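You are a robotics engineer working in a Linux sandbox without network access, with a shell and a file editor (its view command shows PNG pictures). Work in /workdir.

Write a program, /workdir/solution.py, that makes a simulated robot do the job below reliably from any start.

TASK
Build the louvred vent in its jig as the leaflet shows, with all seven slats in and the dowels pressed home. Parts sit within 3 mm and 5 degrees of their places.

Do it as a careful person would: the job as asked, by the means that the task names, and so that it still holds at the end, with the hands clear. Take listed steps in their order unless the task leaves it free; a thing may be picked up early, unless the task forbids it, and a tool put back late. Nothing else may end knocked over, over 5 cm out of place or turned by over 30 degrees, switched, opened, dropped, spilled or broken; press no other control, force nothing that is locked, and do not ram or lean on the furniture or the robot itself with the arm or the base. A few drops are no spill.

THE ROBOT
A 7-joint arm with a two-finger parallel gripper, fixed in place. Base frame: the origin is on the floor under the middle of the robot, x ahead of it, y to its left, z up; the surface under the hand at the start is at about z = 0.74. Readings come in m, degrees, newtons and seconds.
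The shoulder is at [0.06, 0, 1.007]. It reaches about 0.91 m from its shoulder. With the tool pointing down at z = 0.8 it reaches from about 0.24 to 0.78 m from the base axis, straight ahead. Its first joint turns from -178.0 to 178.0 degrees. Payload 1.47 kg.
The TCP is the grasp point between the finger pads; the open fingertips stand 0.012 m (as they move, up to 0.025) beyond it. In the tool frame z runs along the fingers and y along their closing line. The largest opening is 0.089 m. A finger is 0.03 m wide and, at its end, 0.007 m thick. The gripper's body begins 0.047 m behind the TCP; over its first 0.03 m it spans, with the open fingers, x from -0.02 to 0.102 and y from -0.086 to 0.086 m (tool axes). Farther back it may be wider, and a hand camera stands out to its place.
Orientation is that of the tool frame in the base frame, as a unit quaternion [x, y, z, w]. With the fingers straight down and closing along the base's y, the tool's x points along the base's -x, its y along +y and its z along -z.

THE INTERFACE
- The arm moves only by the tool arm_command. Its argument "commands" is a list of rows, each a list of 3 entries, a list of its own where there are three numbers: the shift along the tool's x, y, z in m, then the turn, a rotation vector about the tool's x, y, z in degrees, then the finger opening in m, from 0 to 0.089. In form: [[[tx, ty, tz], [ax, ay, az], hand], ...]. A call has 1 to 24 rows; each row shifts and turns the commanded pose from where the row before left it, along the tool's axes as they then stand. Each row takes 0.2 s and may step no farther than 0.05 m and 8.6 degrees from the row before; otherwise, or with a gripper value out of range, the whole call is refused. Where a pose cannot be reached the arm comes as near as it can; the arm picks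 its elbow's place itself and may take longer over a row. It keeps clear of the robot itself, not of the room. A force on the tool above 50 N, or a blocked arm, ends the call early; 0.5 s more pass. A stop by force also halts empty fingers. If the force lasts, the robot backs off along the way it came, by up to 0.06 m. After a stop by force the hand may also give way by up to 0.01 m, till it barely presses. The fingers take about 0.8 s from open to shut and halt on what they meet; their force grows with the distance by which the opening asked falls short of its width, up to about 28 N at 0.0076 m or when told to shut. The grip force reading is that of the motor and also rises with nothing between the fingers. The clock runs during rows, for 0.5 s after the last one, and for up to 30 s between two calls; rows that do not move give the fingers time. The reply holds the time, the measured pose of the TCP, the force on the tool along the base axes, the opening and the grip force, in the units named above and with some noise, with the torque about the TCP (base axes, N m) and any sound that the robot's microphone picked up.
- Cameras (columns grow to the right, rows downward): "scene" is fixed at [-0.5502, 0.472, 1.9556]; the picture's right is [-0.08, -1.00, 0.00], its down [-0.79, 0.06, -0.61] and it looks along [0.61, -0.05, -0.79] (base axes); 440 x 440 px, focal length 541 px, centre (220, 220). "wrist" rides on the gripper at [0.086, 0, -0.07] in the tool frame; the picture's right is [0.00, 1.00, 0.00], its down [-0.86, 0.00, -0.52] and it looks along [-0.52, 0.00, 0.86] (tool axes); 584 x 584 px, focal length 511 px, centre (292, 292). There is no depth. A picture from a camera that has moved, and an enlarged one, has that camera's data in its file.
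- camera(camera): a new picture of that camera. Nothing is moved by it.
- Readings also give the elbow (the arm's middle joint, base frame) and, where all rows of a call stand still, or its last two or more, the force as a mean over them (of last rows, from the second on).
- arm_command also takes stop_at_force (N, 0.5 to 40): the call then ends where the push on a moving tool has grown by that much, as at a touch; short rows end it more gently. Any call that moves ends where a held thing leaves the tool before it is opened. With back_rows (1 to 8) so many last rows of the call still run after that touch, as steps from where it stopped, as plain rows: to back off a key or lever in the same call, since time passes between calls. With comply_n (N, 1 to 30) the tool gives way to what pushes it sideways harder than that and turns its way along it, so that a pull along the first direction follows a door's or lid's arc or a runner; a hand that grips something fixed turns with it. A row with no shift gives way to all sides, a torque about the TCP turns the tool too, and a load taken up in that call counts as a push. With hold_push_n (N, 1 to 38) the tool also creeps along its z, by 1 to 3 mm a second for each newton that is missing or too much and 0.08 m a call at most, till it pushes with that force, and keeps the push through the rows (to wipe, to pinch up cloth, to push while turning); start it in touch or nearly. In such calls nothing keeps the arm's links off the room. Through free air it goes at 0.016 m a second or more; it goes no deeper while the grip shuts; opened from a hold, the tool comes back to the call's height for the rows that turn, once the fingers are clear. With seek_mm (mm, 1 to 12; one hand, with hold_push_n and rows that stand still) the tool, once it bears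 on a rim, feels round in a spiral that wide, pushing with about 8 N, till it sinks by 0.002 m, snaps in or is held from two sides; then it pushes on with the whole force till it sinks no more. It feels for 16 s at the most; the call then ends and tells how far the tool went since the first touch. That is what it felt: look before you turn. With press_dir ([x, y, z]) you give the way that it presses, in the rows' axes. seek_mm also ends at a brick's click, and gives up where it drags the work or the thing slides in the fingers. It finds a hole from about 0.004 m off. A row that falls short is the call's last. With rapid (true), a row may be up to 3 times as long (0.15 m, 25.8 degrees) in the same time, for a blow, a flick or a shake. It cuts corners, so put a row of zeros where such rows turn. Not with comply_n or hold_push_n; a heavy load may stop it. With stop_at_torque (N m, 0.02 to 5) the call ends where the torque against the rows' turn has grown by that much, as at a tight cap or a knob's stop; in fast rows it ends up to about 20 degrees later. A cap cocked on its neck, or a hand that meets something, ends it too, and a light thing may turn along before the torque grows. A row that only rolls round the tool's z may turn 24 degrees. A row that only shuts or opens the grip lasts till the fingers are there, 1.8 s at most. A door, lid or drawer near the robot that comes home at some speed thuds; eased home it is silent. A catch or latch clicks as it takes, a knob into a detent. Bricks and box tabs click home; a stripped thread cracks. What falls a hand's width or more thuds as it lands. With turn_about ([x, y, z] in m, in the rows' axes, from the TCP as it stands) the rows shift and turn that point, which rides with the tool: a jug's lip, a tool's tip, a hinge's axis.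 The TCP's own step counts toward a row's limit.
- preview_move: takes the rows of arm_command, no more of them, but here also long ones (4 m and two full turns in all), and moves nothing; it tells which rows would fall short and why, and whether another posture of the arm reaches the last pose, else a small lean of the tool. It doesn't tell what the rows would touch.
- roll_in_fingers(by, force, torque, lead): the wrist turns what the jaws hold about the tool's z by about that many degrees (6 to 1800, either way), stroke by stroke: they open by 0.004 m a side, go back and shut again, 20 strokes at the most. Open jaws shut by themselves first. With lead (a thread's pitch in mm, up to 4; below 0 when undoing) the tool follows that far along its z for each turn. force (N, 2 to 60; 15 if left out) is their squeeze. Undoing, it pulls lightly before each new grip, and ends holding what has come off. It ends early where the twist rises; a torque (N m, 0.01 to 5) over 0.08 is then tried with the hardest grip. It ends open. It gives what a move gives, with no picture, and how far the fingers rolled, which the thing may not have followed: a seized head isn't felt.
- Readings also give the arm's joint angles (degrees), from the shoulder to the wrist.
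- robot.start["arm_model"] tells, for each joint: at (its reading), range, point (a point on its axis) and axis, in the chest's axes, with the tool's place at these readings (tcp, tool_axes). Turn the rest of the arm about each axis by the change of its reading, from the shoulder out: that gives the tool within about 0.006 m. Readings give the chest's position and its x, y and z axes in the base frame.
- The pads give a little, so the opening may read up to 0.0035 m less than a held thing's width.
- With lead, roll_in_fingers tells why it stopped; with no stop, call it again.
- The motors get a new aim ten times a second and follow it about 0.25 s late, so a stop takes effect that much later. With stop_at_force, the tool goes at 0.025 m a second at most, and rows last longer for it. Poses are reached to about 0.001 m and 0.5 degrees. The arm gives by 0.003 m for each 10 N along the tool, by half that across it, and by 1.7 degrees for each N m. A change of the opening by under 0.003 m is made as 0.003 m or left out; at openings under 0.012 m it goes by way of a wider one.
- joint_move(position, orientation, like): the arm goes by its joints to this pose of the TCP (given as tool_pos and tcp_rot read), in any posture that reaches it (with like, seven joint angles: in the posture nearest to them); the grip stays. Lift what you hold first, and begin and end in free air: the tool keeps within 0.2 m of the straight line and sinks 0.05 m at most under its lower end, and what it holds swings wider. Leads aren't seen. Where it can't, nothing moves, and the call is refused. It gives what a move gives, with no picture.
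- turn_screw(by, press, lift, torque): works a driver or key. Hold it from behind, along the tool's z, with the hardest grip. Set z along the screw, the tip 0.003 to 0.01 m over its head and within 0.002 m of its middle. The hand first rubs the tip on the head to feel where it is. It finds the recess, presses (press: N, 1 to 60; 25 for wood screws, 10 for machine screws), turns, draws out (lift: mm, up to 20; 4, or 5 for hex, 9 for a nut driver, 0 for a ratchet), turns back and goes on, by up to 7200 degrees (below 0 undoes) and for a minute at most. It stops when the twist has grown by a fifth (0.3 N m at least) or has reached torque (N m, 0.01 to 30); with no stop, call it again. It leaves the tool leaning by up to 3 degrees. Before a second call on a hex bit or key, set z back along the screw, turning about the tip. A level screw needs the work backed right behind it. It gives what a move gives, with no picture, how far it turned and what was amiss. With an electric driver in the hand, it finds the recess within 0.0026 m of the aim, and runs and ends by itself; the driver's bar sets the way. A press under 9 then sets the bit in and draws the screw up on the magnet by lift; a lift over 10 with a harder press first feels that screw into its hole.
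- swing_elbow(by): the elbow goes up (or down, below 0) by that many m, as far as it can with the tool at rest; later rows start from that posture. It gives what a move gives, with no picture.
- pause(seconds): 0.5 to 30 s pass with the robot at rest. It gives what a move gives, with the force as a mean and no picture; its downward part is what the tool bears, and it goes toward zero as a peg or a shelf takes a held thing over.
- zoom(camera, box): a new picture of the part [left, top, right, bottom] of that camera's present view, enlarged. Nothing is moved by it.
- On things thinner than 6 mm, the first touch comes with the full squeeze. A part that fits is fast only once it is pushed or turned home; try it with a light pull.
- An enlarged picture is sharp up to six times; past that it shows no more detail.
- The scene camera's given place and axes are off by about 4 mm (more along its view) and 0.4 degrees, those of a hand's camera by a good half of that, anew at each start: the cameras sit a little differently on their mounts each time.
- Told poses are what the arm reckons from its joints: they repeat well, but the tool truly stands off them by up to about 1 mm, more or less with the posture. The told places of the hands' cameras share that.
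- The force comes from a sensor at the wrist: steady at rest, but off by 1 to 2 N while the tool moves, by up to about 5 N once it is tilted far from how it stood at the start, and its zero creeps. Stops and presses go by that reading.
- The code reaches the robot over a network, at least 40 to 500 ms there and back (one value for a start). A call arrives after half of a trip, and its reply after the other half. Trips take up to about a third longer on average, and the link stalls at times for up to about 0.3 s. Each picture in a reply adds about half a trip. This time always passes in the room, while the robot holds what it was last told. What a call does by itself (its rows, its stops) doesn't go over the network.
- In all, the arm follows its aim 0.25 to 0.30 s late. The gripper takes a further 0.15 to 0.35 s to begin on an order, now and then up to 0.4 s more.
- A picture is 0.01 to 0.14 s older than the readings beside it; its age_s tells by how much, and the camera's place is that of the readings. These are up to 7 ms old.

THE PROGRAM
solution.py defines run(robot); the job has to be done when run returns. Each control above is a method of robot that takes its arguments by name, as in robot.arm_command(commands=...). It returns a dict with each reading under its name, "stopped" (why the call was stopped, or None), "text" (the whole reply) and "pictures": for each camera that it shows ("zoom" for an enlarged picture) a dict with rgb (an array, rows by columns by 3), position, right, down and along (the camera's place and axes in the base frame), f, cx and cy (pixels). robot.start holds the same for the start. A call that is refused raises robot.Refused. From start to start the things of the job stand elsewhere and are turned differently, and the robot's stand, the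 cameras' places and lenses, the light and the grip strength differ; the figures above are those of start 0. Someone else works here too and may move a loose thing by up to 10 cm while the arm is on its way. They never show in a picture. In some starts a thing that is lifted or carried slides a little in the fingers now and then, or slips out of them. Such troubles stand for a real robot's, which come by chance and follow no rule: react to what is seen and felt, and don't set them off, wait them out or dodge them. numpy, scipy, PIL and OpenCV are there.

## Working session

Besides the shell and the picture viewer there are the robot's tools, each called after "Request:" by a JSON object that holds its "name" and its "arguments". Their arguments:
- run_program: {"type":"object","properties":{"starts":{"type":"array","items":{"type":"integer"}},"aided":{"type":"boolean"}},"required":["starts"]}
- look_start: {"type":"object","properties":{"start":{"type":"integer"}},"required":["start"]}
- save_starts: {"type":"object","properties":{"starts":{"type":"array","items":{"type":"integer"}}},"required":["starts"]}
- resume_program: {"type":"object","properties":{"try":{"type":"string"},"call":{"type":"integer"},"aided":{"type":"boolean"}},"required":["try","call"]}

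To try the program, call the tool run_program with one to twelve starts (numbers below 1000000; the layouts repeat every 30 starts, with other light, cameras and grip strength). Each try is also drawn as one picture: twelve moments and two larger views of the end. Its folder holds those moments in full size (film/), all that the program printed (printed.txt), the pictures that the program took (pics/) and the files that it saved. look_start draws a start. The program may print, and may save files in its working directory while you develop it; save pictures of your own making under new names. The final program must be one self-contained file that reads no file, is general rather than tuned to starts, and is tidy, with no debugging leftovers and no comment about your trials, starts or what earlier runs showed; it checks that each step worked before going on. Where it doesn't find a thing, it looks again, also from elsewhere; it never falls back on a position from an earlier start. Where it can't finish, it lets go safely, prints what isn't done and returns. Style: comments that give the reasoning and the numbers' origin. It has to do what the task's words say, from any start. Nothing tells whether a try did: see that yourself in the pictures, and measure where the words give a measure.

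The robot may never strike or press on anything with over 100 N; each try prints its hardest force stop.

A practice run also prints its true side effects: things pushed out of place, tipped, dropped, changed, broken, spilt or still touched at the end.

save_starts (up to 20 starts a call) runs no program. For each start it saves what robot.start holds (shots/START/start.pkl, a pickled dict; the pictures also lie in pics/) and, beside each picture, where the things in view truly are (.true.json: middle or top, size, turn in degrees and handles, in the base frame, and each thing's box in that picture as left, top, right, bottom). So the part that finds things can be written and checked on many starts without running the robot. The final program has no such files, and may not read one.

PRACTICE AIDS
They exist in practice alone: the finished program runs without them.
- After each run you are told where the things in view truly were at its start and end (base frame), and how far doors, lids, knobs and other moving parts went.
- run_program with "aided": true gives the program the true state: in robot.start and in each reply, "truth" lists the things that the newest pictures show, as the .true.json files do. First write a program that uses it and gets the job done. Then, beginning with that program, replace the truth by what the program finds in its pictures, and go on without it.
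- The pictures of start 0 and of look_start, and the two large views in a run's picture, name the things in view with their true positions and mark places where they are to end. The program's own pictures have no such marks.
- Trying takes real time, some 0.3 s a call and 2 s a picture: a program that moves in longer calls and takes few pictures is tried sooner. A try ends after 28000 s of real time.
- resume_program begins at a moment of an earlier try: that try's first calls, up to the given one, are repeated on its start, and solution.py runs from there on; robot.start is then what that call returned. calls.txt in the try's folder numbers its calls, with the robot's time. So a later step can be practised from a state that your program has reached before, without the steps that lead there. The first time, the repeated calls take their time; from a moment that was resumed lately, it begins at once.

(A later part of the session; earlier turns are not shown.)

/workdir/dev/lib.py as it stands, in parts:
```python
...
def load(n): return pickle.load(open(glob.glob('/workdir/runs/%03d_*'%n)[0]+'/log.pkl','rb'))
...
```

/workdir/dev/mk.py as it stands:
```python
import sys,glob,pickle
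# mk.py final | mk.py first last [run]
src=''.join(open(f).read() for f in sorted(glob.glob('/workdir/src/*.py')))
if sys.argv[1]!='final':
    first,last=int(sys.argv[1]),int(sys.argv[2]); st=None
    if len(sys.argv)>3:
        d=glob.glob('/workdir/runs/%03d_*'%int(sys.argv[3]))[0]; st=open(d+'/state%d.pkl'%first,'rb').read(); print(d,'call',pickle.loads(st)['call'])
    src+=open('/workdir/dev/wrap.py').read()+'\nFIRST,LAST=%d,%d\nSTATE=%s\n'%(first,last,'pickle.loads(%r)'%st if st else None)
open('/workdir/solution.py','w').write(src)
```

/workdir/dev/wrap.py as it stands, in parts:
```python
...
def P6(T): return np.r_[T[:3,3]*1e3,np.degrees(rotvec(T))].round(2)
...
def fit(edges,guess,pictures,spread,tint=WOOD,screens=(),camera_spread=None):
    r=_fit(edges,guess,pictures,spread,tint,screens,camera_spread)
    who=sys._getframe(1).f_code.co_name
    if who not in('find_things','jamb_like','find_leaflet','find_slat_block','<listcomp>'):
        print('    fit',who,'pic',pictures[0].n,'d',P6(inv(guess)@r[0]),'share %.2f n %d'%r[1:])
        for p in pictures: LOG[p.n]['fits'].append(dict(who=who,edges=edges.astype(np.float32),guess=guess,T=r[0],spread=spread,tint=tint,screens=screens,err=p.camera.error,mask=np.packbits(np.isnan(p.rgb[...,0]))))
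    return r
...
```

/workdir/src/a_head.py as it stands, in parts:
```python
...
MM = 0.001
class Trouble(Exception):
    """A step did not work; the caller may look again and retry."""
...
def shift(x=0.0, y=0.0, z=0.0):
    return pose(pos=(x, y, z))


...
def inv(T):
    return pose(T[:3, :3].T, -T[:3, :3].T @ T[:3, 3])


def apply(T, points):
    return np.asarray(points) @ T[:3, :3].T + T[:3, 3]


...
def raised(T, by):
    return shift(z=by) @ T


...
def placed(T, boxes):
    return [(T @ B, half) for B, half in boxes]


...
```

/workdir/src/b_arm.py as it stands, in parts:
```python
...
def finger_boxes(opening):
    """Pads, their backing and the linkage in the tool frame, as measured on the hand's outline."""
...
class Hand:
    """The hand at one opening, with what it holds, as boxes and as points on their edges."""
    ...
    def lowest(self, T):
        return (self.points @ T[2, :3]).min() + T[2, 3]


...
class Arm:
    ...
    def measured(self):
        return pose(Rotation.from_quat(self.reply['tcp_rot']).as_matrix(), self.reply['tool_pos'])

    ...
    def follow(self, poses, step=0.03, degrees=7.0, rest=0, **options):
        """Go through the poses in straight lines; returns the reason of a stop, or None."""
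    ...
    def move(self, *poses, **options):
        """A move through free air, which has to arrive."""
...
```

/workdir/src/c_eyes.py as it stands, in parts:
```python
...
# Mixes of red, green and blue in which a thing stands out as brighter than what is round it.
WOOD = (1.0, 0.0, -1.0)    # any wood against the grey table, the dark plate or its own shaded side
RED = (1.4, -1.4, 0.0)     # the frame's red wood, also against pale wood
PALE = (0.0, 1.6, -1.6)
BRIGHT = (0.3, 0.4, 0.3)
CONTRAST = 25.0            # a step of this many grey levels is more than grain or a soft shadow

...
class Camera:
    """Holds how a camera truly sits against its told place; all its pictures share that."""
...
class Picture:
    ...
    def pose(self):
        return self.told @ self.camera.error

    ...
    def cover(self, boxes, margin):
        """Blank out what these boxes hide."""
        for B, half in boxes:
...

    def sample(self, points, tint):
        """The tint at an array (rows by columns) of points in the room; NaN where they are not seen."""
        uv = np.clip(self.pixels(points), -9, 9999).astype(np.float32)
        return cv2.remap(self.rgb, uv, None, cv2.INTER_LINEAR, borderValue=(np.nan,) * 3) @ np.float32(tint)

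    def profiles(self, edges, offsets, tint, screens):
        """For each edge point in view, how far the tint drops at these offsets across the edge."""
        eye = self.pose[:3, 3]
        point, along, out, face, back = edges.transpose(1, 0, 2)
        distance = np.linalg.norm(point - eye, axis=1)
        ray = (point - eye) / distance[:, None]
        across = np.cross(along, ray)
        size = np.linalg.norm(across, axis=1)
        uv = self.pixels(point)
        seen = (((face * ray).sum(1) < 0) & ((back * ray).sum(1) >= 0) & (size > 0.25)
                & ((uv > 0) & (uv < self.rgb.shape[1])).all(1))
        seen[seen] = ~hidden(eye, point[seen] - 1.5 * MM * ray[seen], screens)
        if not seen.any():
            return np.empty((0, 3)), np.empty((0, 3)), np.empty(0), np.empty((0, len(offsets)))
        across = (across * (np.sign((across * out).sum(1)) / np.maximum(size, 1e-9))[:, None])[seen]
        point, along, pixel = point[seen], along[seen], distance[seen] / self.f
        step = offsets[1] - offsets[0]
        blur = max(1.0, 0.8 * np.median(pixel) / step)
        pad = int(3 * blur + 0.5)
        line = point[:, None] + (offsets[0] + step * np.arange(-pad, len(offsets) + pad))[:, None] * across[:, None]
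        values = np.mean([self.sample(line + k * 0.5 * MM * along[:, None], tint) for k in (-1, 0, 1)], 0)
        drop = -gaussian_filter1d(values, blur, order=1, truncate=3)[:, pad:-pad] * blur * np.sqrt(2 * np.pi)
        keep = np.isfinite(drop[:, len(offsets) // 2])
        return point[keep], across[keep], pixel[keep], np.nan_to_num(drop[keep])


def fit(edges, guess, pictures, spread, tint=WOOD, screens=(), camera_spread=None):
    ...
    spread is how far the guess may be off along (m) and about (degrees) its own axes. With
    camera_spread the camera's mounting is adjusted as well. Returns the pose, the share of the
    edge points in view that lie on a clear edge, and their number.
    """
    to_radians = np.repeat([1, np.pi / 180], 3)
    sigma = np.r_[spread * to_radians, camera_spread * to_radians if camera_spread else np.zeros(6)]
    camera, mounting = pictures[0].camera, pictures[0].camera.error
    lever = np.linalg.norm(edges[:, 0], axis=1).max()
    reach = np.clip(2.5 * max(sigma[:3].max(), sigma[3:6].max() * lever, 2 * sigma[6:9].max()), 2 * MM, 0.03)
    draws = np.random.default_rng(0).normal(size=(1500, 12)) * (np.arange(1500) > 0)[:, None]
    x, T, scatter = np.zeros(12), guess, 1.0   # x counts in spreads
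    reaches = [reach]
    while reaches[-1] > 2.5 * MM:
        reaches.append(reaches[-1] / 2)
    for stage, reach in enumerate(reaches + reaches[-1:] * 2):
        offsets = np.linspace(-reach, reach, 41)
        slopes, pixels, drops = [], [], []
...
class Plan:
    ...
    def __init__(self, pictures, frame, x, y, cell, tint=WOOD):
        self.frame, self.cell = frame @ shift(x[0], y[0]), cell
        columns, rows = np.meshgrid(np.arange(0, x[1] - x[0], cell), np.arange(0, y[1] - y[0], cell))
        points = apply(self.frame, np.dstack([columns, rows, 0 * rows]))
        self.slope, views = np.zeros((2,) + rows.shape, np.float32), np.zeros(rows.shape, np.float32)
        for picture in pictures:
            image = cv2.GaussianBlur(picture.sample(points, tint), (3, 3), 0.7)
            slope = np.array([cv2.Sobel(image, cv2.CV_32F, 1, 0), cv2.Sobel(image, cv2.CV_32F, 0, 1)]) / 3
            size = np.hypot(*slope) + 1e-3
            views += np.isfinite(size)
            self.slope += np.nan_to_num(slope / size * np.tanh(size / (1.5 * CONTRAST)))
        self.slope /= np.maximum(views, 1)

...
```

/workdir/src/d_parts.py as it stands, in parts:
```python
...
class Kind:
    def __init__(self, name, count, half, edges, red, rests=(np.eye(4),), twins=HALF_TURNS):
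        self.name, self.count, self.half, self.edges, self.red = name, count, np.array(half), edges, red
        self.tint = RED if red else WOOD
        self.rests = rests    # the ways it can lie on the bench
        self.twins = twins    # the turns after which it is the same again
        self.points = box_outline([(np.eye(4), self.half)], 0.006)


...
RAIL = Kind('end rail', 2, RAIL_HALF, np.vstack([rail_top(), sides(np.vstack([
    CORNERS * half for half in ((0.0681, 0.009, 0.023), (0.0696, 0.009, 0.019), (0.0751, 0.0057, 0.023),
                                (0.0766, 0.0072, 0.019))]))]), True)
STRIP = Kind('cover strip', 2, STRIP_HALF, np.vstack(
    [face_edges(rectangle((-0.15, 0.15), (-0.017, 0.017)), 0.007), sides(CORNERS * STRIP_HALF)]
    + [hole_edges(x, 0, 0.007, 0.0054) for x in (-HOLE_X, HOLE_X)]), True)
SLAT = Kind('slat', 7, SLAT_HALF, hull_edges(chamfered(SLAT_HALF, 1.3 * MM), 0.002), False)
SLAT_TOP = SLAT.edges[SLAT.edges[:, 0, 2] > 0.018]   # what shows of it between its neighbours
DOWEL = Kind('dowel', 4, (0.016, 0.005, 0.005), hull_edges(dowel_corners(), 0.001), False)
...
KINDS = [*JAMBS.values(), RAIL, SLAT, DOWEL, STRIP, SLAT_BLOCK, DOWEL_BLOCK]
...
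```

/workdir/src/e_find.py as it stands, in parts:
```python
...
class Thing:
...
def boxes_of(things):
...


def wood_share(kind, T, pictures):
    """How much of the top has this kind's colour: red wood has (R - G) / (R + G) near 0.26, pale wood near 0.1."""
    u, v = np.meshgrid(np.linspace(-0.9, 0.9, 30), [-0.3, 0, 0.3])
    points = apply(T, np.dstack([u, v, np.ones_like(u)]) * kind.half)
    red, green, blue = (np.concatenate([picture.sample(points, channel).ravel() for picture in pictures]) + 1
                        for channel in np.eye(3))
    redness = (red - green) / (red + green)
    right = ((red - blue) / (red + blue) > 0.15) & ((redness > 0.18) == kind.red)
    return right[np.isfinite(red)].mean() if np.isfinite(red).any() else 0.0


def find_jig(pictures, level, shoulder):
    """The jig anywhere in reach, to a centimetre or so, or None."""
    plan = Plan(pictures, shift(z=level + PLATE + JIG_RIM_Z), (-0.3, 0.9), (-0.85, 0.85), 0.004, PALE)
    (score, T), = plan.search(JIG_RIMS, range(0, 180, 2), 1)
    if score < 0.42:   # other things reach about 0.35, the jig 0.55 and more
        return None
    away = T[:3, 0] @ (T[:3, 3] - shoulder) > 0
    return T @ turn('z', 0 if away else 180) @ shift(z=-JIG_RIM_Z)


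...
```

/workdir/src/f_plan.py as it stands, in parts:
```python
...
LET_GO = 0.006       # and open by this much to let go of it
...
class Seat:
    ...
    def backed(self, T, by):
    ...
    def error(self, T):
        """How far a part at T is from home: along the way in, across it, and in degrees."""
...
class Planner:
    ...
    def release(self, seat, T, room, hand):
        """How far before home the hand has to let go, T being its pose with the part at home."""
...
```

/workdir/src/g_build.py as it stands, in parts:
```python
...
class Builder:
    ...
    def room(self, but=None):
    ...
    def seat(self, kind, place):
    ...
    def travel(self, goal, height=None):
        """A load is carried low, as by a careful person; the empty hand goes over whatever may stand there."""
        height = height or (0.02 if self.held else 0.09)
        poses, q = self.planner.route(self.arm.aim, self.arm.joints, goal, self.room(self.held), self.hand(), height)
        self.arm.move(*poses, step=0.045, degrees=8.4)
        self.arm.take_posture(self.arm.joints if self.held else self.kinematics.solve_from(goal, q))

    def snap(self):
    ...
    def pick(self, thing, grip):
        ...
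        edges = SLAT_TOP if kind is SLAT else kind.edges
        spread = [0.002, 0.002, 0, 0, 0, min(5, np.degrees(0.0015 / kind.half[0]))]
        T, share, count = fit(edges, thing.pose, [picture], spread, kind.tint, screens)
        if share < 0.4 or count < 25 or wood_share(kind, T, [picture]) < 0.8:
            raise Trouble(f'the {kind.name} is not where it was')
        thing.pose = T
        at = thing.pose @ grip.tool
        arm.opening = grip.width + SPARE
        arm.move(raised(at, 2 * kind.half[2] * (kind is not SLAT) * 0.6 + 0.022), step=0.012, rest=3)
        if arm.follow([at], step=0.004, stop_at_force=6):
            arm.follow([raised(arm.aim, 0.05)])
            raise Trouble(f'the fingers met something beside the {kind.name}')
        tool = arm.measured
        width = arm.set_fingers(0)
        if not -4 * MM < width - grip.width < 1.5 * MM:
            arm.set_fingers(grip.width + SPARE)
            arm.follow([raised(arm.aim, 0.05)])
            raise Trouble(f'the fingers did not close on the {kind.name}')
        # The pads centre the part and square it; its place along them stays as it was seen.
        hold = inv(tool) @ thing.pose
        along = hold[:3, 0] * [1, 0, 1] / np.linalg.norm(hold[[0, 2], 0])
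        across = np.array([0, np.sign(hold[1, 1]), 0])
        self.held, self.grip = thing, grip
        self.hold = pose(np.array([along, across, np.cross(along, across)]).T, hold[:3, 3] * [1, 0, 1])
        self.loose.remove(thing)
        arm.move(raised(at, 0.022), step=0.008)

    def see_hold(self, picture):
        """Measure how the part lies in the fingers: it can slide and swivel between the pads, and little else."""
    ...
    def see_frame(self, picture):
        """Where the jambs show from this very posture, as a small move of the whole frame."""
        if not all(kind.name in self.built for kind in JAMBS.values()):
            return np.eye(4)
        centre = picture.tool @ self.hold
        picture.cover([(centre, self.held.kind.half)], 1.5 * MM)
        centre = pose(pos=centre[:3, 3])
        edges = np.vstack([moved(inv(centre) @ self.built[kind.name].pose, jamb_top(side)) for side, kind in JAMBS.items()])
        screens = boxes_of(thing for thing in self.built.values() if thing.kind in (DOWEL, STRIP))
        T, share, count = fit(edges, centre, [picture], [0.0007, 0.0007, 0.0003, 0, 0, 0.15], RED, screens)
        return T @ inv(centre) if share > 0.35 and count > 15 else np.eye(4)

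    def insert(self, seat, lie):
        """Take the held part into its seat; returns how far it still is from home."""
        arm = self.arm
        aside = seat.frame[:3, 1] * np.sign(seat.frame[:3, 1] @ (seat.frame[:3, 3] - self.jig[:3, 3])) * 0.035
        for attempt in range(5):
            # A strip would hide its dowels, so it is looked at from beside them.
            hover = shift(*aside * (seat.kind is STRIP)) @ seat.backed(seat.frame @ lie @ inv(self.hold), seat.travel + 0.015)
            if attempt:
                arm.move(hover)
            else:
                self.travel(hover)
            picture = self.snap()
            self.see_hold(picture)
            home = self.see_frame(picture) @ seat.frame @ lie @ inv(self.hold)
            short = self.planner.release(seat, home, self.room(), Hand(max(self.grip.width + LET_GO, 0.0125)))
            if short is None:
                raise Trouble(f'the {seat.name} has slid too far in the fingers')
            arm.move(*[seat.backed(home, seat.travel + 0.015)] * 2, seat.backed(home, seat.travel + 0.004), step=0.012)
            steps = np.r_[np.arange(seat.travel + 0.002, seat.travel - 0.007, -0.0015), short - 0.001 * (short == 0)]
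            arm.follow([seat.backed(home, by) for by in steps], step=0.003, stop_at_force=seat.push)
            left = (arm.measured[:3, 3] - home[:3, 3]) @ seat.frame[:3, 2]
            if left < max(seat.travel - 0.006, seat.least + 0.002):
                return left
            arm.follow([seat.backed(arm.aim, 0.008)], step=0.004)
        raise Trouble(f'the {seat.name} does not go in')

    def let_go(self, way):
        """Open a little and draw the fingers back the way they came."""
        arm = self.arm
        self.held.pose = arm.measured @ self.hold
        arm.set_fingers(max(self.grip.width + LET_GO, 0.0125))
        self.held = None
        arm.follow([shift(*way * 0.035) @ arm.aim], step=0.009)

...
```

View /workdir/pics/v.png

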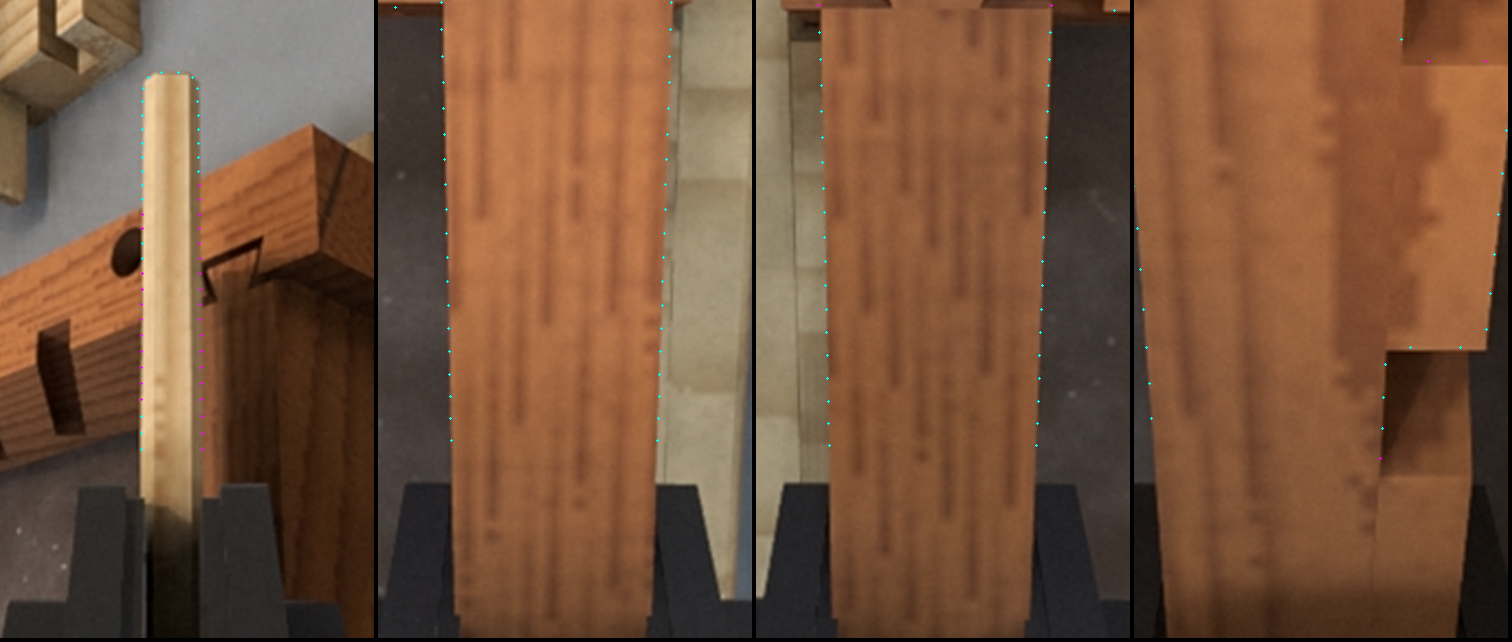

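```bash
cd /workdir && python - <<'E'
import json,glob
zs=set()
for f in sorted(glob.glob('shots/*/pics/000_scene.true.json')):
    for t in json.load(open(f))['things']:
        zs.add((t['name'],t['foot_top_z'][0],tuple(t['size'])))
for z in sorted(zs): print(z)
E
cat dev/plantest.py; cat runs/009_start12/calls.txt | sed -n 28,45p | cut -c1-200; grep -o "stopped in row[^\"]*" -r runs/00*/printed.txt | sort | uniq | head -5 | cut -c1-400
```

```text
('cover strip', 0.74, (0.3, 0.034, 0.014))
('dowel', 0.74, (0.01, 0.01, 0.032))
('dowel block', 0.74, (0.04, 0.15, 0.02))
('end rail', 0.74, (0.018, 0.153, 0.046))
('jamb', 0.74, (0.3, 0.024, 0.046))
('leaflet', 0.74, (0.42, 0.193, 0.265))
('slat', 0.748, (0.153, 0.007, 0.05))
('slat block', 0.74, (0.09, 0.216, 0.024))
exec(open('/workdir/dev/lib.py').read())
JG=pickle.load(open('/workdir/dev/jigs.pkl','rb'))
class R: pass
def layout(i):
    r=R(); r.start=pickle.load(open(f'/workdir/shots/{i}/start.pkl','rb')); b=Builder(r)
    x,y,a=JG[i]; b.jig=flat(x,y,.752,a); b.leaflet=b.jig@shift(.225,0,-.008)
    T=json.load(open(glob.glob(f'/workdir/shots/{i}/pics/*scene*.true.json')[0]))['things']; js=[1,-1]
    for t in T:
        P=flat(*t['centre'],t['yaw']); n=t['name']
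        if n=='jamb': b.loose.append(Thing(JAMBS[js.pop()],P))
        if n=='end rail': b.loose.append(Thing(RAIL,P@turn('z',90)))
        if n=='cover strip': b.loose.append(Thing(STRIP,P))
        if n=='slat': b.loose.append(Thing(SLAT,P))
        if n=='dowel': b.loose.append(Thing(DOWEL,P@turn('z',90)))
    sl=[t for t in b.loose if t.kind is SLAT]; P=sl[0].pose.copy(); P[:2,3]=np.mean([t.pose[:2,3] for t in sl],0); P[2,3]=.752
    b.loose+= [Thing(SLAT_BLOCK,P),Thing(DOWEL_BLOCK,b.jig@shift(.025,-.395,-.002))]
    return b
if __name__=='__main__':
  for i in eval(sys.argv[1]):
    b=layout(i); out=''; t0=time.time()
    for kind,place in STEPS:
        seat=b.seat(kind,place); things=sorted((t for t in b.loose if t.kind is kind),key=lambda t:b.kinematics.radius(t.pose[:3,3]))
        if not things: continue
        for thing in things:
            plan=b.planner.transfer(thing,FITTING_GRIPS[kind],[seat],b.room(thing))
            if plan: break
        b.loose.remove(thing); lie=seat.lies[0]
        if plan:
            g,_,lie=plan; T=seat.frame@lie@g.tool; sh=b.planner.release(seat,T,b.room(),Hand(max(g.width+LET_GO,.0125)))
            out+=' %s%d/%d'%(kind.name[-4],np.degrees(np.arccos(-g.tool[2,2]))+.5,abs(g.pivot[0])*1e3)+('(%d)'%((seat.travel-sh)*1e3) if sh else '')
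            try:
                A=raised(thing.pose@g.tool,.022); b.planner.route(A,b.kinematics.solve(A),seat.backed(T,seat.travel+.015),b.room(),Hand(g.width,[(inv(g.tool),kind.half)]),.02)
            except Exception as e: out+='!ROUTE'
        else: out+=' %s--'%kind.name[-4]
        thing.pose=seat.frame@lie; b.built[seat.name]=thing
    print(i,out,round(time.time()-t0))
28 53.1 s camera
29 63.3 s arm_command
30 63.8 s camera
31 66.1 s arm_command
32 69.7 s arm_command
33 71.6 s arm_command
34 73.2 s arm_command
35 75.6 s arm_command
36 76.0 s camera
37 77.8 s arm_command
38 80.8 s arm_command
39 82.8 s arm_command
40 84.5 s arm_command
41 84.9 s camera
42 87.1 s arm_command
43 88.5 s joint_move
44 88.9 s camera
45 91.3 s arm_command
runs/006_start12/printed.txt:stopped in row 11: the force on the tool changed by as much as was asked; the commanded pose now lies on the row's line, as far along as the tool got 103.1
runs/006_start12/printed.txt:stopped in row 11: the force on the tool changed by as much as was asked; the commanded pose now lies on the row's line, as far along as the tool got 74.2
runs/006_start12/printed.txt:stopped in row 11: the force on the tool changed by as much as was asked; the commanded pose now lies on the row's line, as far along as the tool got 84.8
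runs/006_start12/printed.txt:stopped in row 11: the force on the tool changed by as much as was asked; the commanded pose now lies on the row's line, as far along as the tool got 93.8
runs/006_start12/printed.txt:stopped in row 14: the force on the tool changed by as much as was asked; the commanded pose now lies on the row's line, as far along as the tool got 112.9
```

```bash
cd /workdir && python - <<'E'
import re
def sub(f,a,b,n=1):
    s=open(f).read(); assert s.count(a)>=1,(f,a); open(f,'w').write(s.replace(a,b) if n==0 else s.replace(a,b,n))
f='src/c_eyes.py'
sub(f,'''WOOD = (1.0, 0.0, -1.0)    # any wood against the grey table, the dark plate or its own shaded side
RED = (1.4, -1.4, 0.0)     # the frame's red wood, also against pale wood
PALE = (0.0, 1.6, -1.6)
BRIGHT = (0.3, 0.4, 0.3)
''','''WOOD = [(1.0, 0.0, -1.0)]             # any wood against the grey bench, the dark plate or its own shaded side
RED = [(1.4, -1.4, 0.0)]              # the frame's red wood, also against pale wood
PALE = WOOD + [(-0.9, 1.5, 0.0)]      # pale wood, also against red wood
YELLOW = [(0.0, 1.6, -1.6)]
BRIGHT = [(0.3, 0.4, 0.3)]
''')
sub(f,'''"""The tint at an array (rows by columns) of points in the room; NaN where they are not seen."""''','''"""The tint's mixes at an array (rows by columns) of points in the room; NaN where they are not seen."""''')
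sub(f,"@ np.float32(tint)","@ np.float32(tint).T")
sub(f,"drop = -gaussian_filter1d(values, blur, order=1, truncate=3)[:, pad:-pad] * blur * np.sqrt(2 * np.pi)","drop = -gaussian_filter1d(values, blur, 1, order=1, truncate=3).min(2)[:, pad:-pad] * blur * np.sqrt(2 * np.pi)")
sub(f,"2 * sigma[6:9].max()), 2 * MM, 0.03)","2 * sigma[6:9].max()), 3 * MM, 0.03)")
sub(f,"cv2.GaussianBlur(picture.sample(points, tint), (3, 3), 0.7)","cv2.GaussianBlur(picture.sample(points, tint[:1])[..., 0], (3, 3), 0.7)")
sub('src/d_parts.py',"self.tint = RED if red else WOOD","self.tint = RED if red else PALE")
f='src/e_find.py'
sub(f,'''    red, green, blue = (np.concatenate([picture.sample(points, channel).ravel() for picture in pictures]) + 1
                        for channel in np.eye(3))
''','''    red, green, blue = np.vstack([picture.sample(points, np.eye(3)).reshape(-1, 3) for picture in pictures]).T + 1
''')
sub(f,"0.004, PALE)","0.004, YELLOW)")
f='src/g_build.py'
sub(f,"self.arm.move(*poses, step=0.045, degrees=8.4)","self.arm.move(*poses, step=0.045, degrees=8.4, rest=1)")
sub(f,"[0.0007, 0.0007, 0.0003, 0, 0, 0.15]","[0.001, 0.001, 0.0007, 0, 0, 0.15]")
s=open(f).read()
a=s.index("    def insert(self"); b=s.index("    def let_go(self")
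s=s[:a]+'''    def push(self, seat, home, depths, force):
        """Move the hand through these distances before home; after a touch push on while that gains way."""
        arm, left = self.arm, np.inf
        while True:
            stopped = arm.follow([seat.backed(home, by) for by in depths if by < left], step=0.003, stop_at_force=force)
            before, left = left, (arm.measured[:3, 3] - home[:3, 3]) @ seat.frame[:3, 2]
            if not stopped or before - left < MM or not depths[-1] + 2 * MM < left < seat.travel - 0.005:
                return left

    def insert(self, seat, lie):
        """Take the held part into its seat; returns how far it still is from home."""
        arm, over = self.arm, seat.travel + 0.015
        for attempt in range(5):
            hover = seat.backed(seat.frame @ lie @ inv(self.hold), over)
            if seat.kind is STRIP:     # it would hide its dowels, so look from beside them
                hover = shift(*0.035 * np.sign(apply(inv(self.jig), seat.frame[:3, 3])[1]) * self.jig[:3, 1]) @ hover
            elif seat.kind is RAIL:    # its tail shows best over the dark plate
                hover = shift(*-0.025 * np.sign(hover[:3, 0] @ seat.frame[:3, 0]) * seat.frame[:3, 0]) @ hover
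            if attempt:
                arm.move(seat.backed(arm.aim, over - left), hover, step=0.008, rest=1)
            else:
                self.travel(hover)
            picture = self.snap()
            self.see_hold(picture)
            drift = self.see_frame(picture)
            home = drift @ seat.frame @ lie @ inv(self.hold)
            short = self.planner.release(seat, home, self.room(), Hand(max(self.grip.width + LET_GO, 0.0125)))
            if short is None:
                raise Trouble(f'the {seat.name} has slid too far in the fingers')
            arm.move(*[seat.backed(home, over)] * 2, seat.backed(home, seat.travel + 0.004), step=0.012)
            left = self.push(seat, home, np.r_[np.arange(seat.travel + 0.002, seat.travel - 0.007, -0.0015),
                                               short - MM * (short == 0)], seat.push)
            # A part that catches at one end swivels between the pads under a push too light to feel.
            picture = self.snap()
            self.see_hold(picture)
            along, across, angle = seat.error(inv(drift) @ picture.tool @ self.hold)
            print('    seat error', round(along * 1e3, 1), round(across * 1e3, 1), round(angle, 1), 'left', round(left * 1e3, 1), 'short', short)
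            if along < seat.least + 0.002 and angle < 2.5:
                return along
        raise Trouble(f'the {seat.name} does not go in')

'''+s[b:]
a=s.index("        arm.move(raised(at, 2 * kind.half[2]"); b=s.index("        tool = arm.measured")
s=s[:a]+'''        arm.move(raised(at, 2 * kind.half[2] * (kind is not SLAT) * 0.6 + 0.022), step=0.012, rest=3)
        sunk = 0.0
        if kind is DOWEL:
            # The pads have to reach nearly down to the bench, so they feel for it.
            touched = arm.follow([raised(at, 0.004)], step=0.004, stop_at_force=4) or arm.follow(
                [raised(at, -0.004)], step=0.001, stop_at_force=3)
            sunk = self.level - Hand(arm.opening).lowest(arm.measured)
            print('    sunk', sunk * 1e3)
            blocked = not touched or abs(sunk) > 2.5 * MM
            if not blocked:
                at = raised(at, -sunk)
                arm.move(at)
        else:
            blocked = arm.follow([at], step=0.004, stop_at_force=6)
        if blocked:
            arm.follow([raised(arm.aim, 0.05)])
            raise Trouble(f'the fingers met something beside the {kind.name}')
'''+s[b:]
s=s.replace("        tool = arm.measured\n","        tool = raised(arm.measured, sunk)\n")
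open(f,'w').write(s)
E
python dev/mk.py 4 7 9
```

```text
/workdir/runs/009_start12 call 97
```

Request:
{"name": "resume_program", "arguments": {"try": "009_start12", "call": 97}}

```text
start 12: the program ran to its end; ended at 363 s after 64 calls; force stops 0; side effects: none; picture: runs/010_start12/film.png
truly, at the start (base frame, m): jamb middle [0.407, 0.156, 0.763], turned 177.0 degrees; end rail middle [0.305, -0.228, 0.763], turned 8.0 degrees; cover strip middle [0.564, 0.335, 0.747], turned 179.0 degrees; jamb middle [0.453, 0.256, 0.763], turned -178.0 degrees; end rail middle [0.354, -0.194, 0.763], turned -1.0 degrees; cover strip middle [0.576, 0.44, 0.747], turned -4.0 degrees; slat middle [0.603, -0.215, 0.773], turned -87.0 degrees; slat middle [0.572, -0.219, 0.773], turned -87.0 degrees; slat middle [0.541, -0.216, 0.773], turned -87.0 degrees; slat middle [0.51, -0.22, 0.773], turned -87.0 degrees; slat middle [0.48, -0.223, 0.773], turned -87.0 degrees; slat middle [0.448, -0.221, 0.773], turned -87.0 degrees; slat middle [0.418, -0.224, 0.773], turned -87.0 degrees; dowel middle [0.363, -0.416, 0.745], turned -141.0 degrees; dowel middle [0.26, -0.259, 0.745], turned 166.0 degrees; dowel middle [0.581, -0.421, 0.745], turned 13.0 degrees
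truly, at the end (base frame, m): jamb middle [0.451, 0.092, 0.775], turned 180.0 degrees; end rail middle [0.319, 0.01, 0.775], turned 0.0 degrees; cover strip middle [0.564, 0.335, 0.747], turned 179.0 degrees; jamb middle [0.45, -0.073, 0.775], turned -180.0 degrees; end rail middle [0.581, 0.009, 0.775], turned 0.0 degrees; cover strip middle [0.576, 0.44, 0.747], turned -4.0 degrees; slat middle [0.603, -0.215, 0.773], turned -87.0 degrees; slat middle [0.572, -0.219, 0.773], turned -87.0 degrees; slat middle [0.541, -0.216, 0.773], turned -87.0 degrees; slat middle [0.51, -0.22, 0.773], turned -87.0 degrees; slat middle [0.419, 0.009, 0.777], turned 90.0 degrees; slat middle [0.388, 0.009, 0.777], turned 90.0 degrees; slat middle [0.357, 0.009, 0.777], turned 90.0 degrees; dowel middle [0.363, -0.416, 0.745], turned -141.0 degrees; dowel middle [0.26, -0.259, 0.745], turned 166.0 degrees; dowel middle [0.316, -0.336, 0.745], turned 75.0 degrees
5 850.7  89.7] q [  2 -35   0 169   0  46 -88] off [-0.36  0.15  0.58]
    call 118 t 261.4 F [-1.1, 0.0, 0.4] M [-0.02, -0.01, 0.02] w 0.0 stopped in row 24: the force on the tool changed by as much as was ask
  pressed, left 4.5
STEP 5 slat 1 call 119 t 263.4 real 66
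    at [ 449.4 -230.2  882.3   93.5] q [ -47   32    0   94   29   96 -148] off [-0.35  0.1   0.21]
    fit pick pic 4 d [ 0.04  0.57  0.    0.    0.   -0.76] share 0.97 n 124
    call 124 t 274.2 F [0.0, -0.5, 0.3] M [-0.01, 0.02, -0.01] w 0.0168 
  picked slat grip [ -8.62   0.    35.12 163.14   0.    76.07] cost 1.0 w 0.0073
    at [ 311.5   19.1  853.  -130.5] q [  10  -15   42  167  -53   66 -156] off [-0.38 -0.39  0.05]
    fit see_hold pic 5 d [ 0.   -0.19  0.03  0.   -0.01 -0.04] share 0.80 n 43
    fit see_frame pic 5 d [-0.18 -0.41  0.14  0.    0.   -0.02] share 0.93 n 261
    call 131 t 291.9 F [-0.2, 2.6, -0.7] M [-0.15, -0.02, -0.07] w 0.0067 
    fit see_hold pic 6 d [ 0.01  0.09  0.04 -0.   -0.01  0.  ] share 0.80 n 43
    seat error 30.9 0.8 0.3 left 30.8 short 0.030500000000000003
  inserted, left 30.9
    at [347.1  10.2 845.7  89.7] q [  3 -25  -1 163   0  42 -87] off [-0.12  0.3  -0.08]
    call 139 t 310.7 F [-0.6, 0.3, -0.2] M [-0.04, -0.07, 0.01] w 0.0 stopped in row 21: the force on the tool changed by as much as was ask
  pressed, left 4.3
STEP 6 slat 2 call 140 t 312.6 real 130
    at [ 480.  -227.4  884.4   93.3] q [ -42   28    1   96   27   87 -144] off [ 0.36  0.1  -0.15]
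    fit pick pic 8 d [-0.45  0.04  0.    0.    0.   -0.67] share 1.00 n 142
    call 145 t 323.1 F [-0.3, -0.4, 0.2] M [0.02, -0.03, -0.03] w 0.0171 
  picked slat grip [ -4.97   0.    37.19 169.14   0.    61.56] cost 0.8 w 0.0067
    at [ 341.4   15.4  854.  -121.1] q [   6  -26   36  172  -62   49 -163] off [ 0.65 -0.27  0.03]
    fit see_hold pic 9 d [-0.02 -0.2   0.01  0.    0.   -0.05] share 0.88 n 46
    fit see_frame pic 9 d [ 0.31 -0.51  0.37  0.    0.    0.09] share 0.95 n 314
    call 152 t 340.9 F [0.2, 2.3, 0.2] M [-0.19, -0.02, -0.06] w 0.0067 
    fit see_hold pic 10 d [ 0.02  0.07  0.06 -0.   -0.02 -0.01] share 0.94 n 49
    seat error 30.6 0.6 0.2 left 30.0 short 0.030500000000000003
  inserted, left 30.6
    at [378.3  10.  845.5  89.7] q [  2 -18   0 157   0  41 -88] off [-0.21 -0.61  0.22]
    call 160 t 360.4 F [-1.0, -0.1, 1.2] M [0.0, -0.04, 0.01] w 0.0 stopped in row 21: the force on the tool changed by as much as was ask
  pressed, left 4.4
END call 161 t 362.5 real 196
```

```bash
cd /workdir && head -20 runs/010_start12/printed.txt | cut -c1-200; python dev/ov.py 10 '[1,2,3,9,10,11]' 3 0.9
```

```text
STEP 4 slat 0 call 97 t 208.2 real 0
    at [ 417.7 -232.4  882.3   92.2] q [ -50   28    0  100   28   94 -151] off [ 0.05 -0.11 -0.05]
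    fit pick pic 0 d [-0.13 -0.01  0.    0.    0.    0.45] share 1.00 n 128
    call 103 t 225.1 F [-0.1, -0.7, 0.3] M [0.02, 0.01, -0.02] w 0.0168 
  picked slat grip [ -8.62   0.    35.12 163.14   0.    76.07] cost 1.0 w 0.0067
    at [ 280.6   19.1  852.9 -130.7] q [  13  -22   49  170  -43   66 -159] off [ 0.04  0.18 -0.31]
    fit see_hold pic 1 d [-0.02 -0.16  0.01  0.   -0.   -0.04] share 0.96 n 52
    fit see_frame pic 1 d [-0.   -0.78  0.49  0.    0.   -0.02] share 0.92 n 253
    call 110 t 242.4 F [0.0, 1.6, -0.6] M [-0.14, 0.0, -0.1] w 0.0067 
    fit see_hold pic 2 d [-0.01  0.01  0.05 -0.   -0.02 -0.01] share 1.00 n 54
    seat error 37.9 1.0 0.3 left 38.0 short 0.038000000000000006
  inserted, left 37.9
    at [311.1  10.5 850.7  89.7] q [  2 -35   0 169   0  46 -88] off [-0.36  0.15  0.58]
    call 118 t 261.4 F [-1.1, 0.0, 0.4] M [-0.02, -0.01, 0.02] w 0.0 stopped in row 24: the force on the tool changed by as much as was ask
  pressed, left 4.5
STEP 5 slat 1 call 119 t 263.4 real 66
    at [ 449.4 -230.2  882.3   93.5] q [ -47   32    0   94   29   96 -148] off [-0.35  0.1   0.21]
    fit pick pic 4 d [ 0.04  0.57  0.    0.    0.   -0.76] share 0.97 n 124
    call 124 t 274.2 F [0.0, -0.5, 0.3] M [-0.01, 0.02, -0.01] w 0.0168 
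  picked slat grip [ -8.62   0.    35.12 163.14   0.    76.07] cost 1.0 w 0.0073
```

View /workdir/pics/v.png

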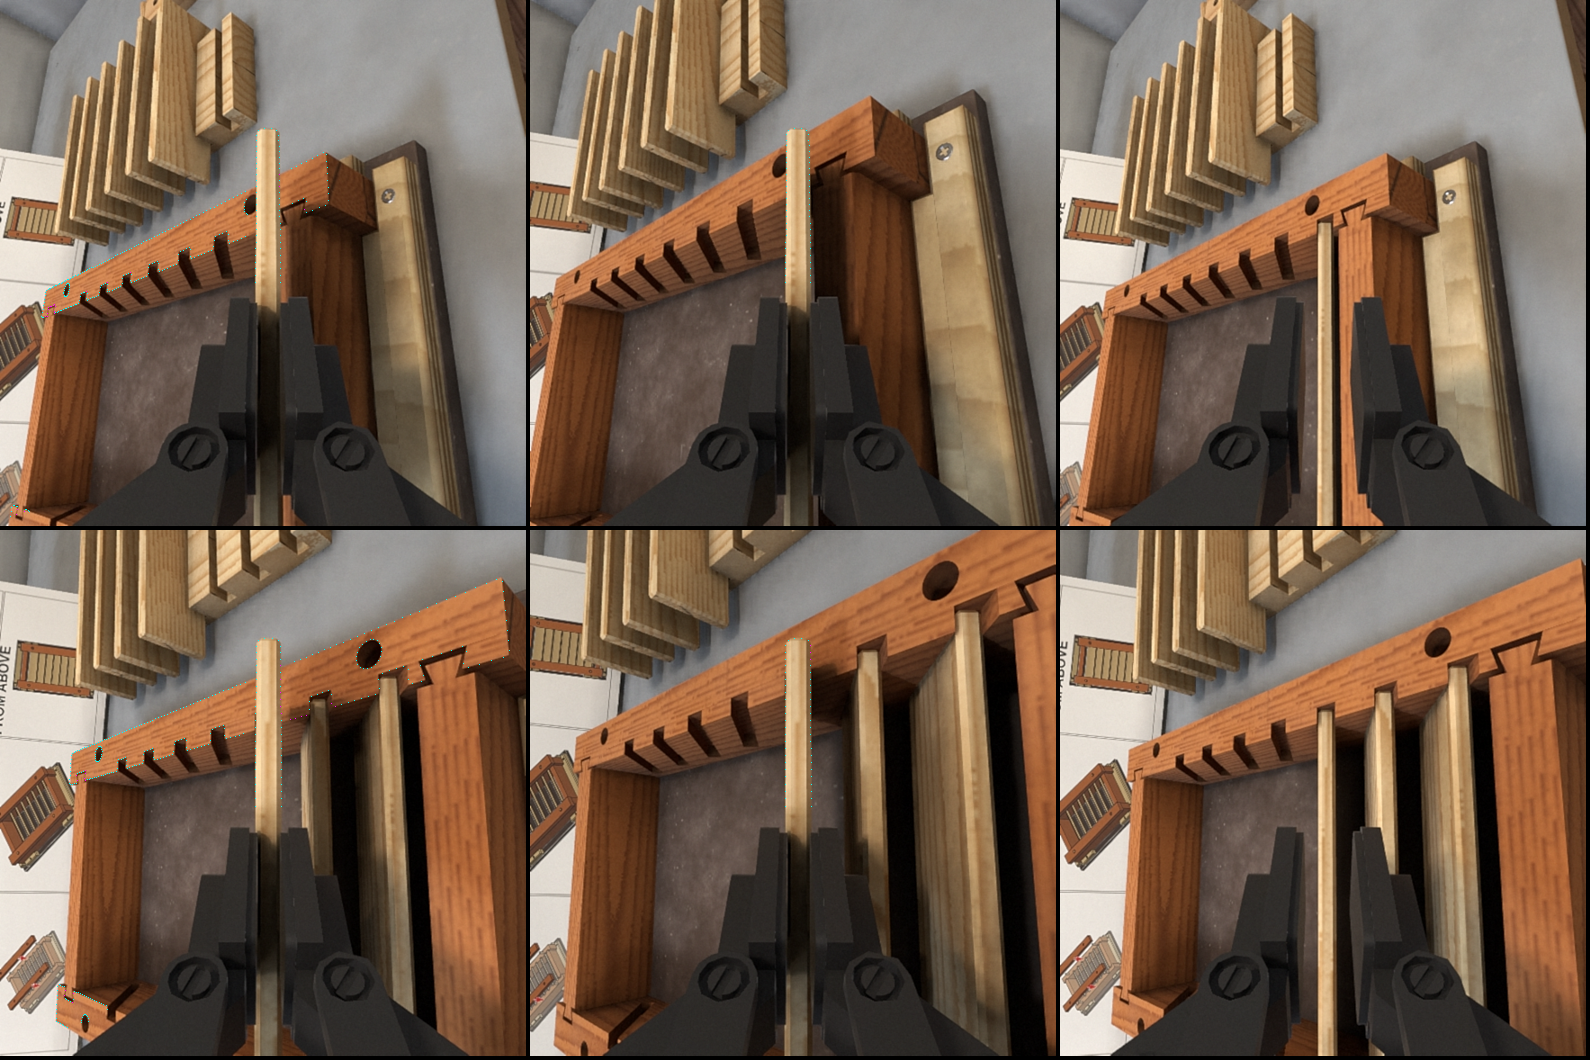

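```bash
cd /workdir && grep -n -B2 -A3 "stopped" runs/006_start12/printed.txt | cut -c1-330 | head -50; grep -n "stop_at_force" runs/006_start12/solution.py | cut -c1-250
```

```text
25-go [0.44 0.02 0.86] err [0.1 0.6 0. ] [ 0.4584  0.1146 -0.1146] q [-11.8, -7.7, 14.8, 144.5, 3.5, 42.9, 0.2] F [-0.2, -0.1, -0.2] t 44.4
26-go [0.44 0.02 0.8 ] err [-1.  -0.1  0.2] [ 0.1146  0.     -0.1146] q [-12.0, 1.3, 14.9, 147.3, -0.5, 31.4, 3.3] F [-0.6, 0.1, -0.8] t 45.7
27:touch 0 0.0 [0.4393 0.0196 0.7765] [-0.3, 0.0, 0.3] stopped in row 8: the force on the tool changed by as much as was asked; the commanded pose now lies on the row's line, as far along as the tool got 48.2
28-[0.4392, 0.0196, 0.7766] [-0.11, -0.03, -0.03]
29-go [0.44 0.02 0.86] err [0.2 0.3 0.4] [-0.3438  0.2292 -0.    ] q [-11.4, -7.8, 14.6, 144.5, 2.4, 42.9, 1.3] F [0.0, 0.0, -0.4] t 51.1
30-go [0.44 0.02 0.86] err [ 0.4  0.1 -1.3] [ 0.1146 -0.3438  0.3438] q [-11.4, -7.3, 14.4, 144.2, 2.8, 43.2, 1.1] F [-0.3, 0.0, -0.4] t 52.8
31-go [0.44 0.02 0.8 ] err [0.  0.2 0.4] [-0.      0.     -0.2292] q [-11.5, 1.4, 14.5, 147.1, -0.6, 31.5, 3.3] F [-0.4, -0.1, -0.3] t 54.2
32:touch 0.02 0.0199 [0.4404 0.02   0.7773] [-0.5, 0.3, 0.4] stopped in row 8: the force on the tool changed by as much as was asked; the commanded pose now lies on the row's line, as far along as the tool got 56.7
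33-[0.4402, 0.02, 0.7773] [-0.19, 0.29, -0.1]
34-go [0.44 0.02 0.86] err [-0.6  0.1  0.5] [ 0.1146 -0.1146  0.2292] q [-11.0, -7.8, 14.0, 144.4, 2.8, 43.3, 1.1] F [-0.3, 0.2, -0.7] t 59.6
35-go [0.44 0.02 0.86] err [ 0.1 -0.5  0.1] [ 0.     -0.2292  0.2292] q [-11.1, -7.5, 14.0, 144.2, 2.7, 43.3, 1.0] F [-0.4, -0.2, -0.4] t 61.3
36-go [0.44 0.02 0.8 ] err [ 0.5  0.2 -1.4] [-0.      0.1146 -0.3438] q [-11.2, 1.7, 14.2, 147.2, -0.9, 31.1, 3.4] F [-0.5, -0.1, -0.7] t 62.6
37:touch 0.045 0.0448 [0.4408 0.0201 0.7756] [-0.7, -0.4, 0.5] stopped in row 8: the force on the tool changed by as much as was asked; the commanded pose now lies on the row's line, as far along as the tool got 65.1
38-[0.4408, 0.0202, 0.7756] [-0.47, -0.35, -0.02]
39-go [0.44 0.02 0.86] err [-0.3  0.3  0.1] [-0.4584  0.2292  0.2292] q [-10.7, -7.8, 14.0, 144.6, 2.2, 42.8, 1.7] F [-0.3, -0.3, -0.5] t 68.0
40-go [0.44 0.02 0.86] err [ 0.  -0.2 -0.2] [ 0.1146 -0.3438 -0.1146] q [-10.7, -7.4, 13.6, 144.0, 2.8, 43.5, 0.7] F [-0.2, 0.0, -0.3] t 69.7
41-go [0.44 0.02 0.8 ] err [-0.5  0.9  0.2] [ 0.1146 -0.2292 -0.1146] q [-10.8, 1.5, 13.8, 147.0, -0.4, 31.8, 3.2] F [-0.4, -0.1, -0.1] t 71.1
42:touch 0.089 0.0888 [0.4408 0.0203 0.7644] [-0.4, 0.2, 0.6] stopped in row 11: the force on the tool changed by as much as was asked; the commanded pose now lies on the row's line, as far along as the tool got 74.2
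43-[0.4407, 0.0203, 0.7644] [-0.18, 0.26, 0.28]
44-go [0.44 0.02 0.86] err [-1.2  0.5  0.2] [ 0.1146  0.3438 -0.1146] q [-10.3, -8.0, 13.4, 144.9, 2.9, 42.7, 0.7] F [-0.2, -0.2, -0.2] t 77.1
45-go [0.33 0.38 0.86] err [ 1.1  0.6 -0.1] [-0.2292  0.      0.3438] q [15.1, 10.3, 40.3, 126.1, -9.4, 46.5, 61.7] F [-0.1, -0.2, -0.3] t 80.3
46-go [0.33 0.38 0.8 ] err [-0.1  0.2  0.1] [ 0.3438 -0.2292 -0.3438] q [18.0, 18.3, 36.6, 128.7, -17.2, 37.6, 66.5] F [-0.2, -0.2, -0.4] t 81.7
47:touch 0 0.0 [0.33   0.3801 0.7644] [-0.4, -0.1, 0.3] stopped in row 11: the force on the tool changed by as much as was asked; the commanded pose now lies on the row's line, as far along as the tool got 84.8
48-[0.33, 0.3801, 0.7644] [-0.14, 0.05, -0.1]
49-go [0.33 0.38 0.86] err [-0.1  0.2  0.4] [0.     0.1146 0.2292] q [15.9, 9.8, 39.5, 126.6, -8.8, 46.1, 61.2] F [-0.1, -0.1, -0.5] t 87.7
50-go [0.33 0.38 0.86] err [-0.2  0.5  0.2] [-0.1146  0.      0.2292] q [16.0, 9.9, 39.5, 126.5, -8.8, 46.2, 61.3] F [-0.1, -0.1, -0.5] t 89.4
51-go [0.33 0.38 0.8 ] err [ 0.4 -0.3 -0.9] [-0.1146  0.     -0.3438] q [19.2, 18.3, 35.4, 128.5, -17.4, 37.8, 66.8] F [-0.1, 0.1, -0.3] t 90.8
52:touch 0.02 0.0199 [0.3302 0.38   0.7652] [-0.2, 0.0, 0.6] stopped in row 11: the force on the tool changed by as much as was asked; the commanded pose now lies on the row's line, as far along as the tool got 93.8
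53-[0.3303, 0.3799, 0.7652] [-0.3, 0.24, 0.05]
54-go [0.33 0.38 0.86] err [-0.1 -0.5 -0.2] [ 0.      0.1146 -0.1146] q [16.6, 9.6, 38.7, 126.8, -8.4, 46.0, 60.7] F [-0.3, 0.2, -0.3] t 96.9
55-go [0.33 0.38 0.86] err [0.7 0.3 0. ] [0.     0.1146 0.1146] q [16.7, 9.8, 38.6, 126.5, -8.6, 46.1, 61.0] F [-0.2, 0.0, -0.4] t 98.6
56-go [0.33 0.38 0.8 ] err [-1.3  0.3 -0.3] [0.     0.1146 0.1146] q [20.0, 17.9, 34.8, 128.7, -16.8, 37.6, 67.0] F [0.0, 0.1, -0.2] t 100.0
57:touch 0.045 0.0448 [0.3295 0.3793 0.7636] [-0.6, -0.4, 1.0] stopped in row 11: the force on the tool changed by as much as was asked; the commanded pose now lies on the row's line, as far along as the tool got 103.1
58-[0.3296, 0.3794, 0.7636] [-0.52, -0.15, 0.09]
59-go [0.33 0.38 0.86] err [-0.3 -0.2 -0.7] [0.1146 0.1146 0.1146] q [17.4, 9.5, 37.9, 126.8, -8.3, 45.8, 60.9] F [-0.3, 0.3, -0.6] t 106.0
60-go [0.33 0.38 0.86] err [0.9 0.  0.4] [ 0.1146 -0.4584 -0.3438] q [17.2, 9.8, 37.9, 126.2, -7.8, 46.5, 59.9] F [-0.4, 0.0, -0.4] t 107.9
61-go [0.33 0.38 0.8 ] err [-0.3  0.7 -0.6] [-0.2292  0.      0.2292] q [20.8, 18.1, 34.0, 128.3, -16.6, 37.9, 66.9] F [-0.1, 0.0, -0.5] t 109.2
62:touch 0.089 0.0888 [0.3302 0.3803 0.7524] [-0.4, -0.6, 1.0] stopped in row 14: the force on the tool changed by as much as was asked; the commanded pose now lies on the row's line, as far along as the tool got 112.9
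63-[0.3301, 0.3804, 0.7524] [0.0, -0.29, 0.28]
64-go [0.33 0.38 0.86] err [-1.5  0.3 -0.3] [ 0.      0.3438 -0.2292] q [18.5, 9.3, 37.0, 126.9, -8.1, 45.8, 60.5] F [-0.1, -0.2, -0.6] t 116.0
65-go [0.36 0.25 1.  ] err [ 0.3 -0.5  0. ] [0.1146 0.2292 0.2292] q [10.8, -18.6, 25.8, 128.4, 8.5, 68.4, 32.5] F [0.0, -0.3, -0.7] t 118.0
87:        x.last=robot.arm_command(commands=[[[0,0,.004],[0,0,0],w]]*15,stop_at_force=3); 
```

```bash
cd /workdir && cat > dev/t1.py <<'E'
__name__='x'
exec(open('/workdir/dev/ov.py').read())
L=load(10); st=pickle.load(open('/workdir/runs/010_start12/state7.pkl','rb'))
K={k.name:k for k in KINDS}
built={n:Thing(K[t[0]],t[1]) for n,t in st['built'].items()}
cam=Camera(); cam.error=st['err']
for i,name in ((3,'slat 1'),(7,'slat 2'),(11,'slat 3')):
    p=Picture(L[i]['data'],cam); p.cover(placed(p.tool,finger_boxes(.013)),1.5*MM)
    th=built[name]; scr=boxes_of(t for n,t in built.items() if n<name and 'slat' in n or 'rail' in n)
    for off in (0,0.005,0.015,0.03):
        g=th.pose@shift(z=off)
        T,s,c=fit(SLAT_TOP,g,[p],[.001,.001,.012,0,1,.3],PALE,scr)
        print(name,off,P6(inv(th.pose)@T),round(s,2),c)
E
python dev/t1.py; python dev/plantest.py '[12]'
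```

```text
slat 1 0 [ 0.02  0.03  1.39 -0.   -0.   -0.01] 0.52 66
slat 1 0.005 [-0.05  0.02  1.74 -0.    0.01 -0.01] 0.54 68
slat 1 0.015 [ 0.   -0.17 14.09  0.    0.   -0.02] 0.5 62
slat 1 0.03 [-0.   -0.42 29.95 -0.    0.   -0.02] 0.47 56
slat 2 0 [-0.1  -0.05  1.59  0.    0.03 -0.05] 0.98 122
slat 2 0.005 [ 0.   -0.08  7.53  0.   -0.01 -0.09] 0.93 115
slat 2 0.015 [-0.   -0.08  9.96 -0.   -0.   -0.09] 0.91 113
slat 2 0.03 [-0.   -0.28 28.91 -0.    0.01 -0.07] 0.43 52
slat 3 0 [-0.    0.35  7.08 -0.   -0.   -0.02] 0.93 126
slat 3 0.005 [-0.    0.34  8.14  0.    0.   -0.03] 0.92 125
slat 3 0.015 [ 0.    0.34 10.09  0.    0.01 -0.03] 0.92 123
slat 3 0.03 [-0.    0.11 29.51 -0.    0.   -0.03] 0.45 58
12  j0/0 j0/0 r15/0 r15/0 s50/0(18) s50/0(28) s40/0(28) s40/0(28) s30/0(29) s30/0(29) s30/0(29) o60/7(11) o60/7(11) o-- t0/40 t0/40 5
```

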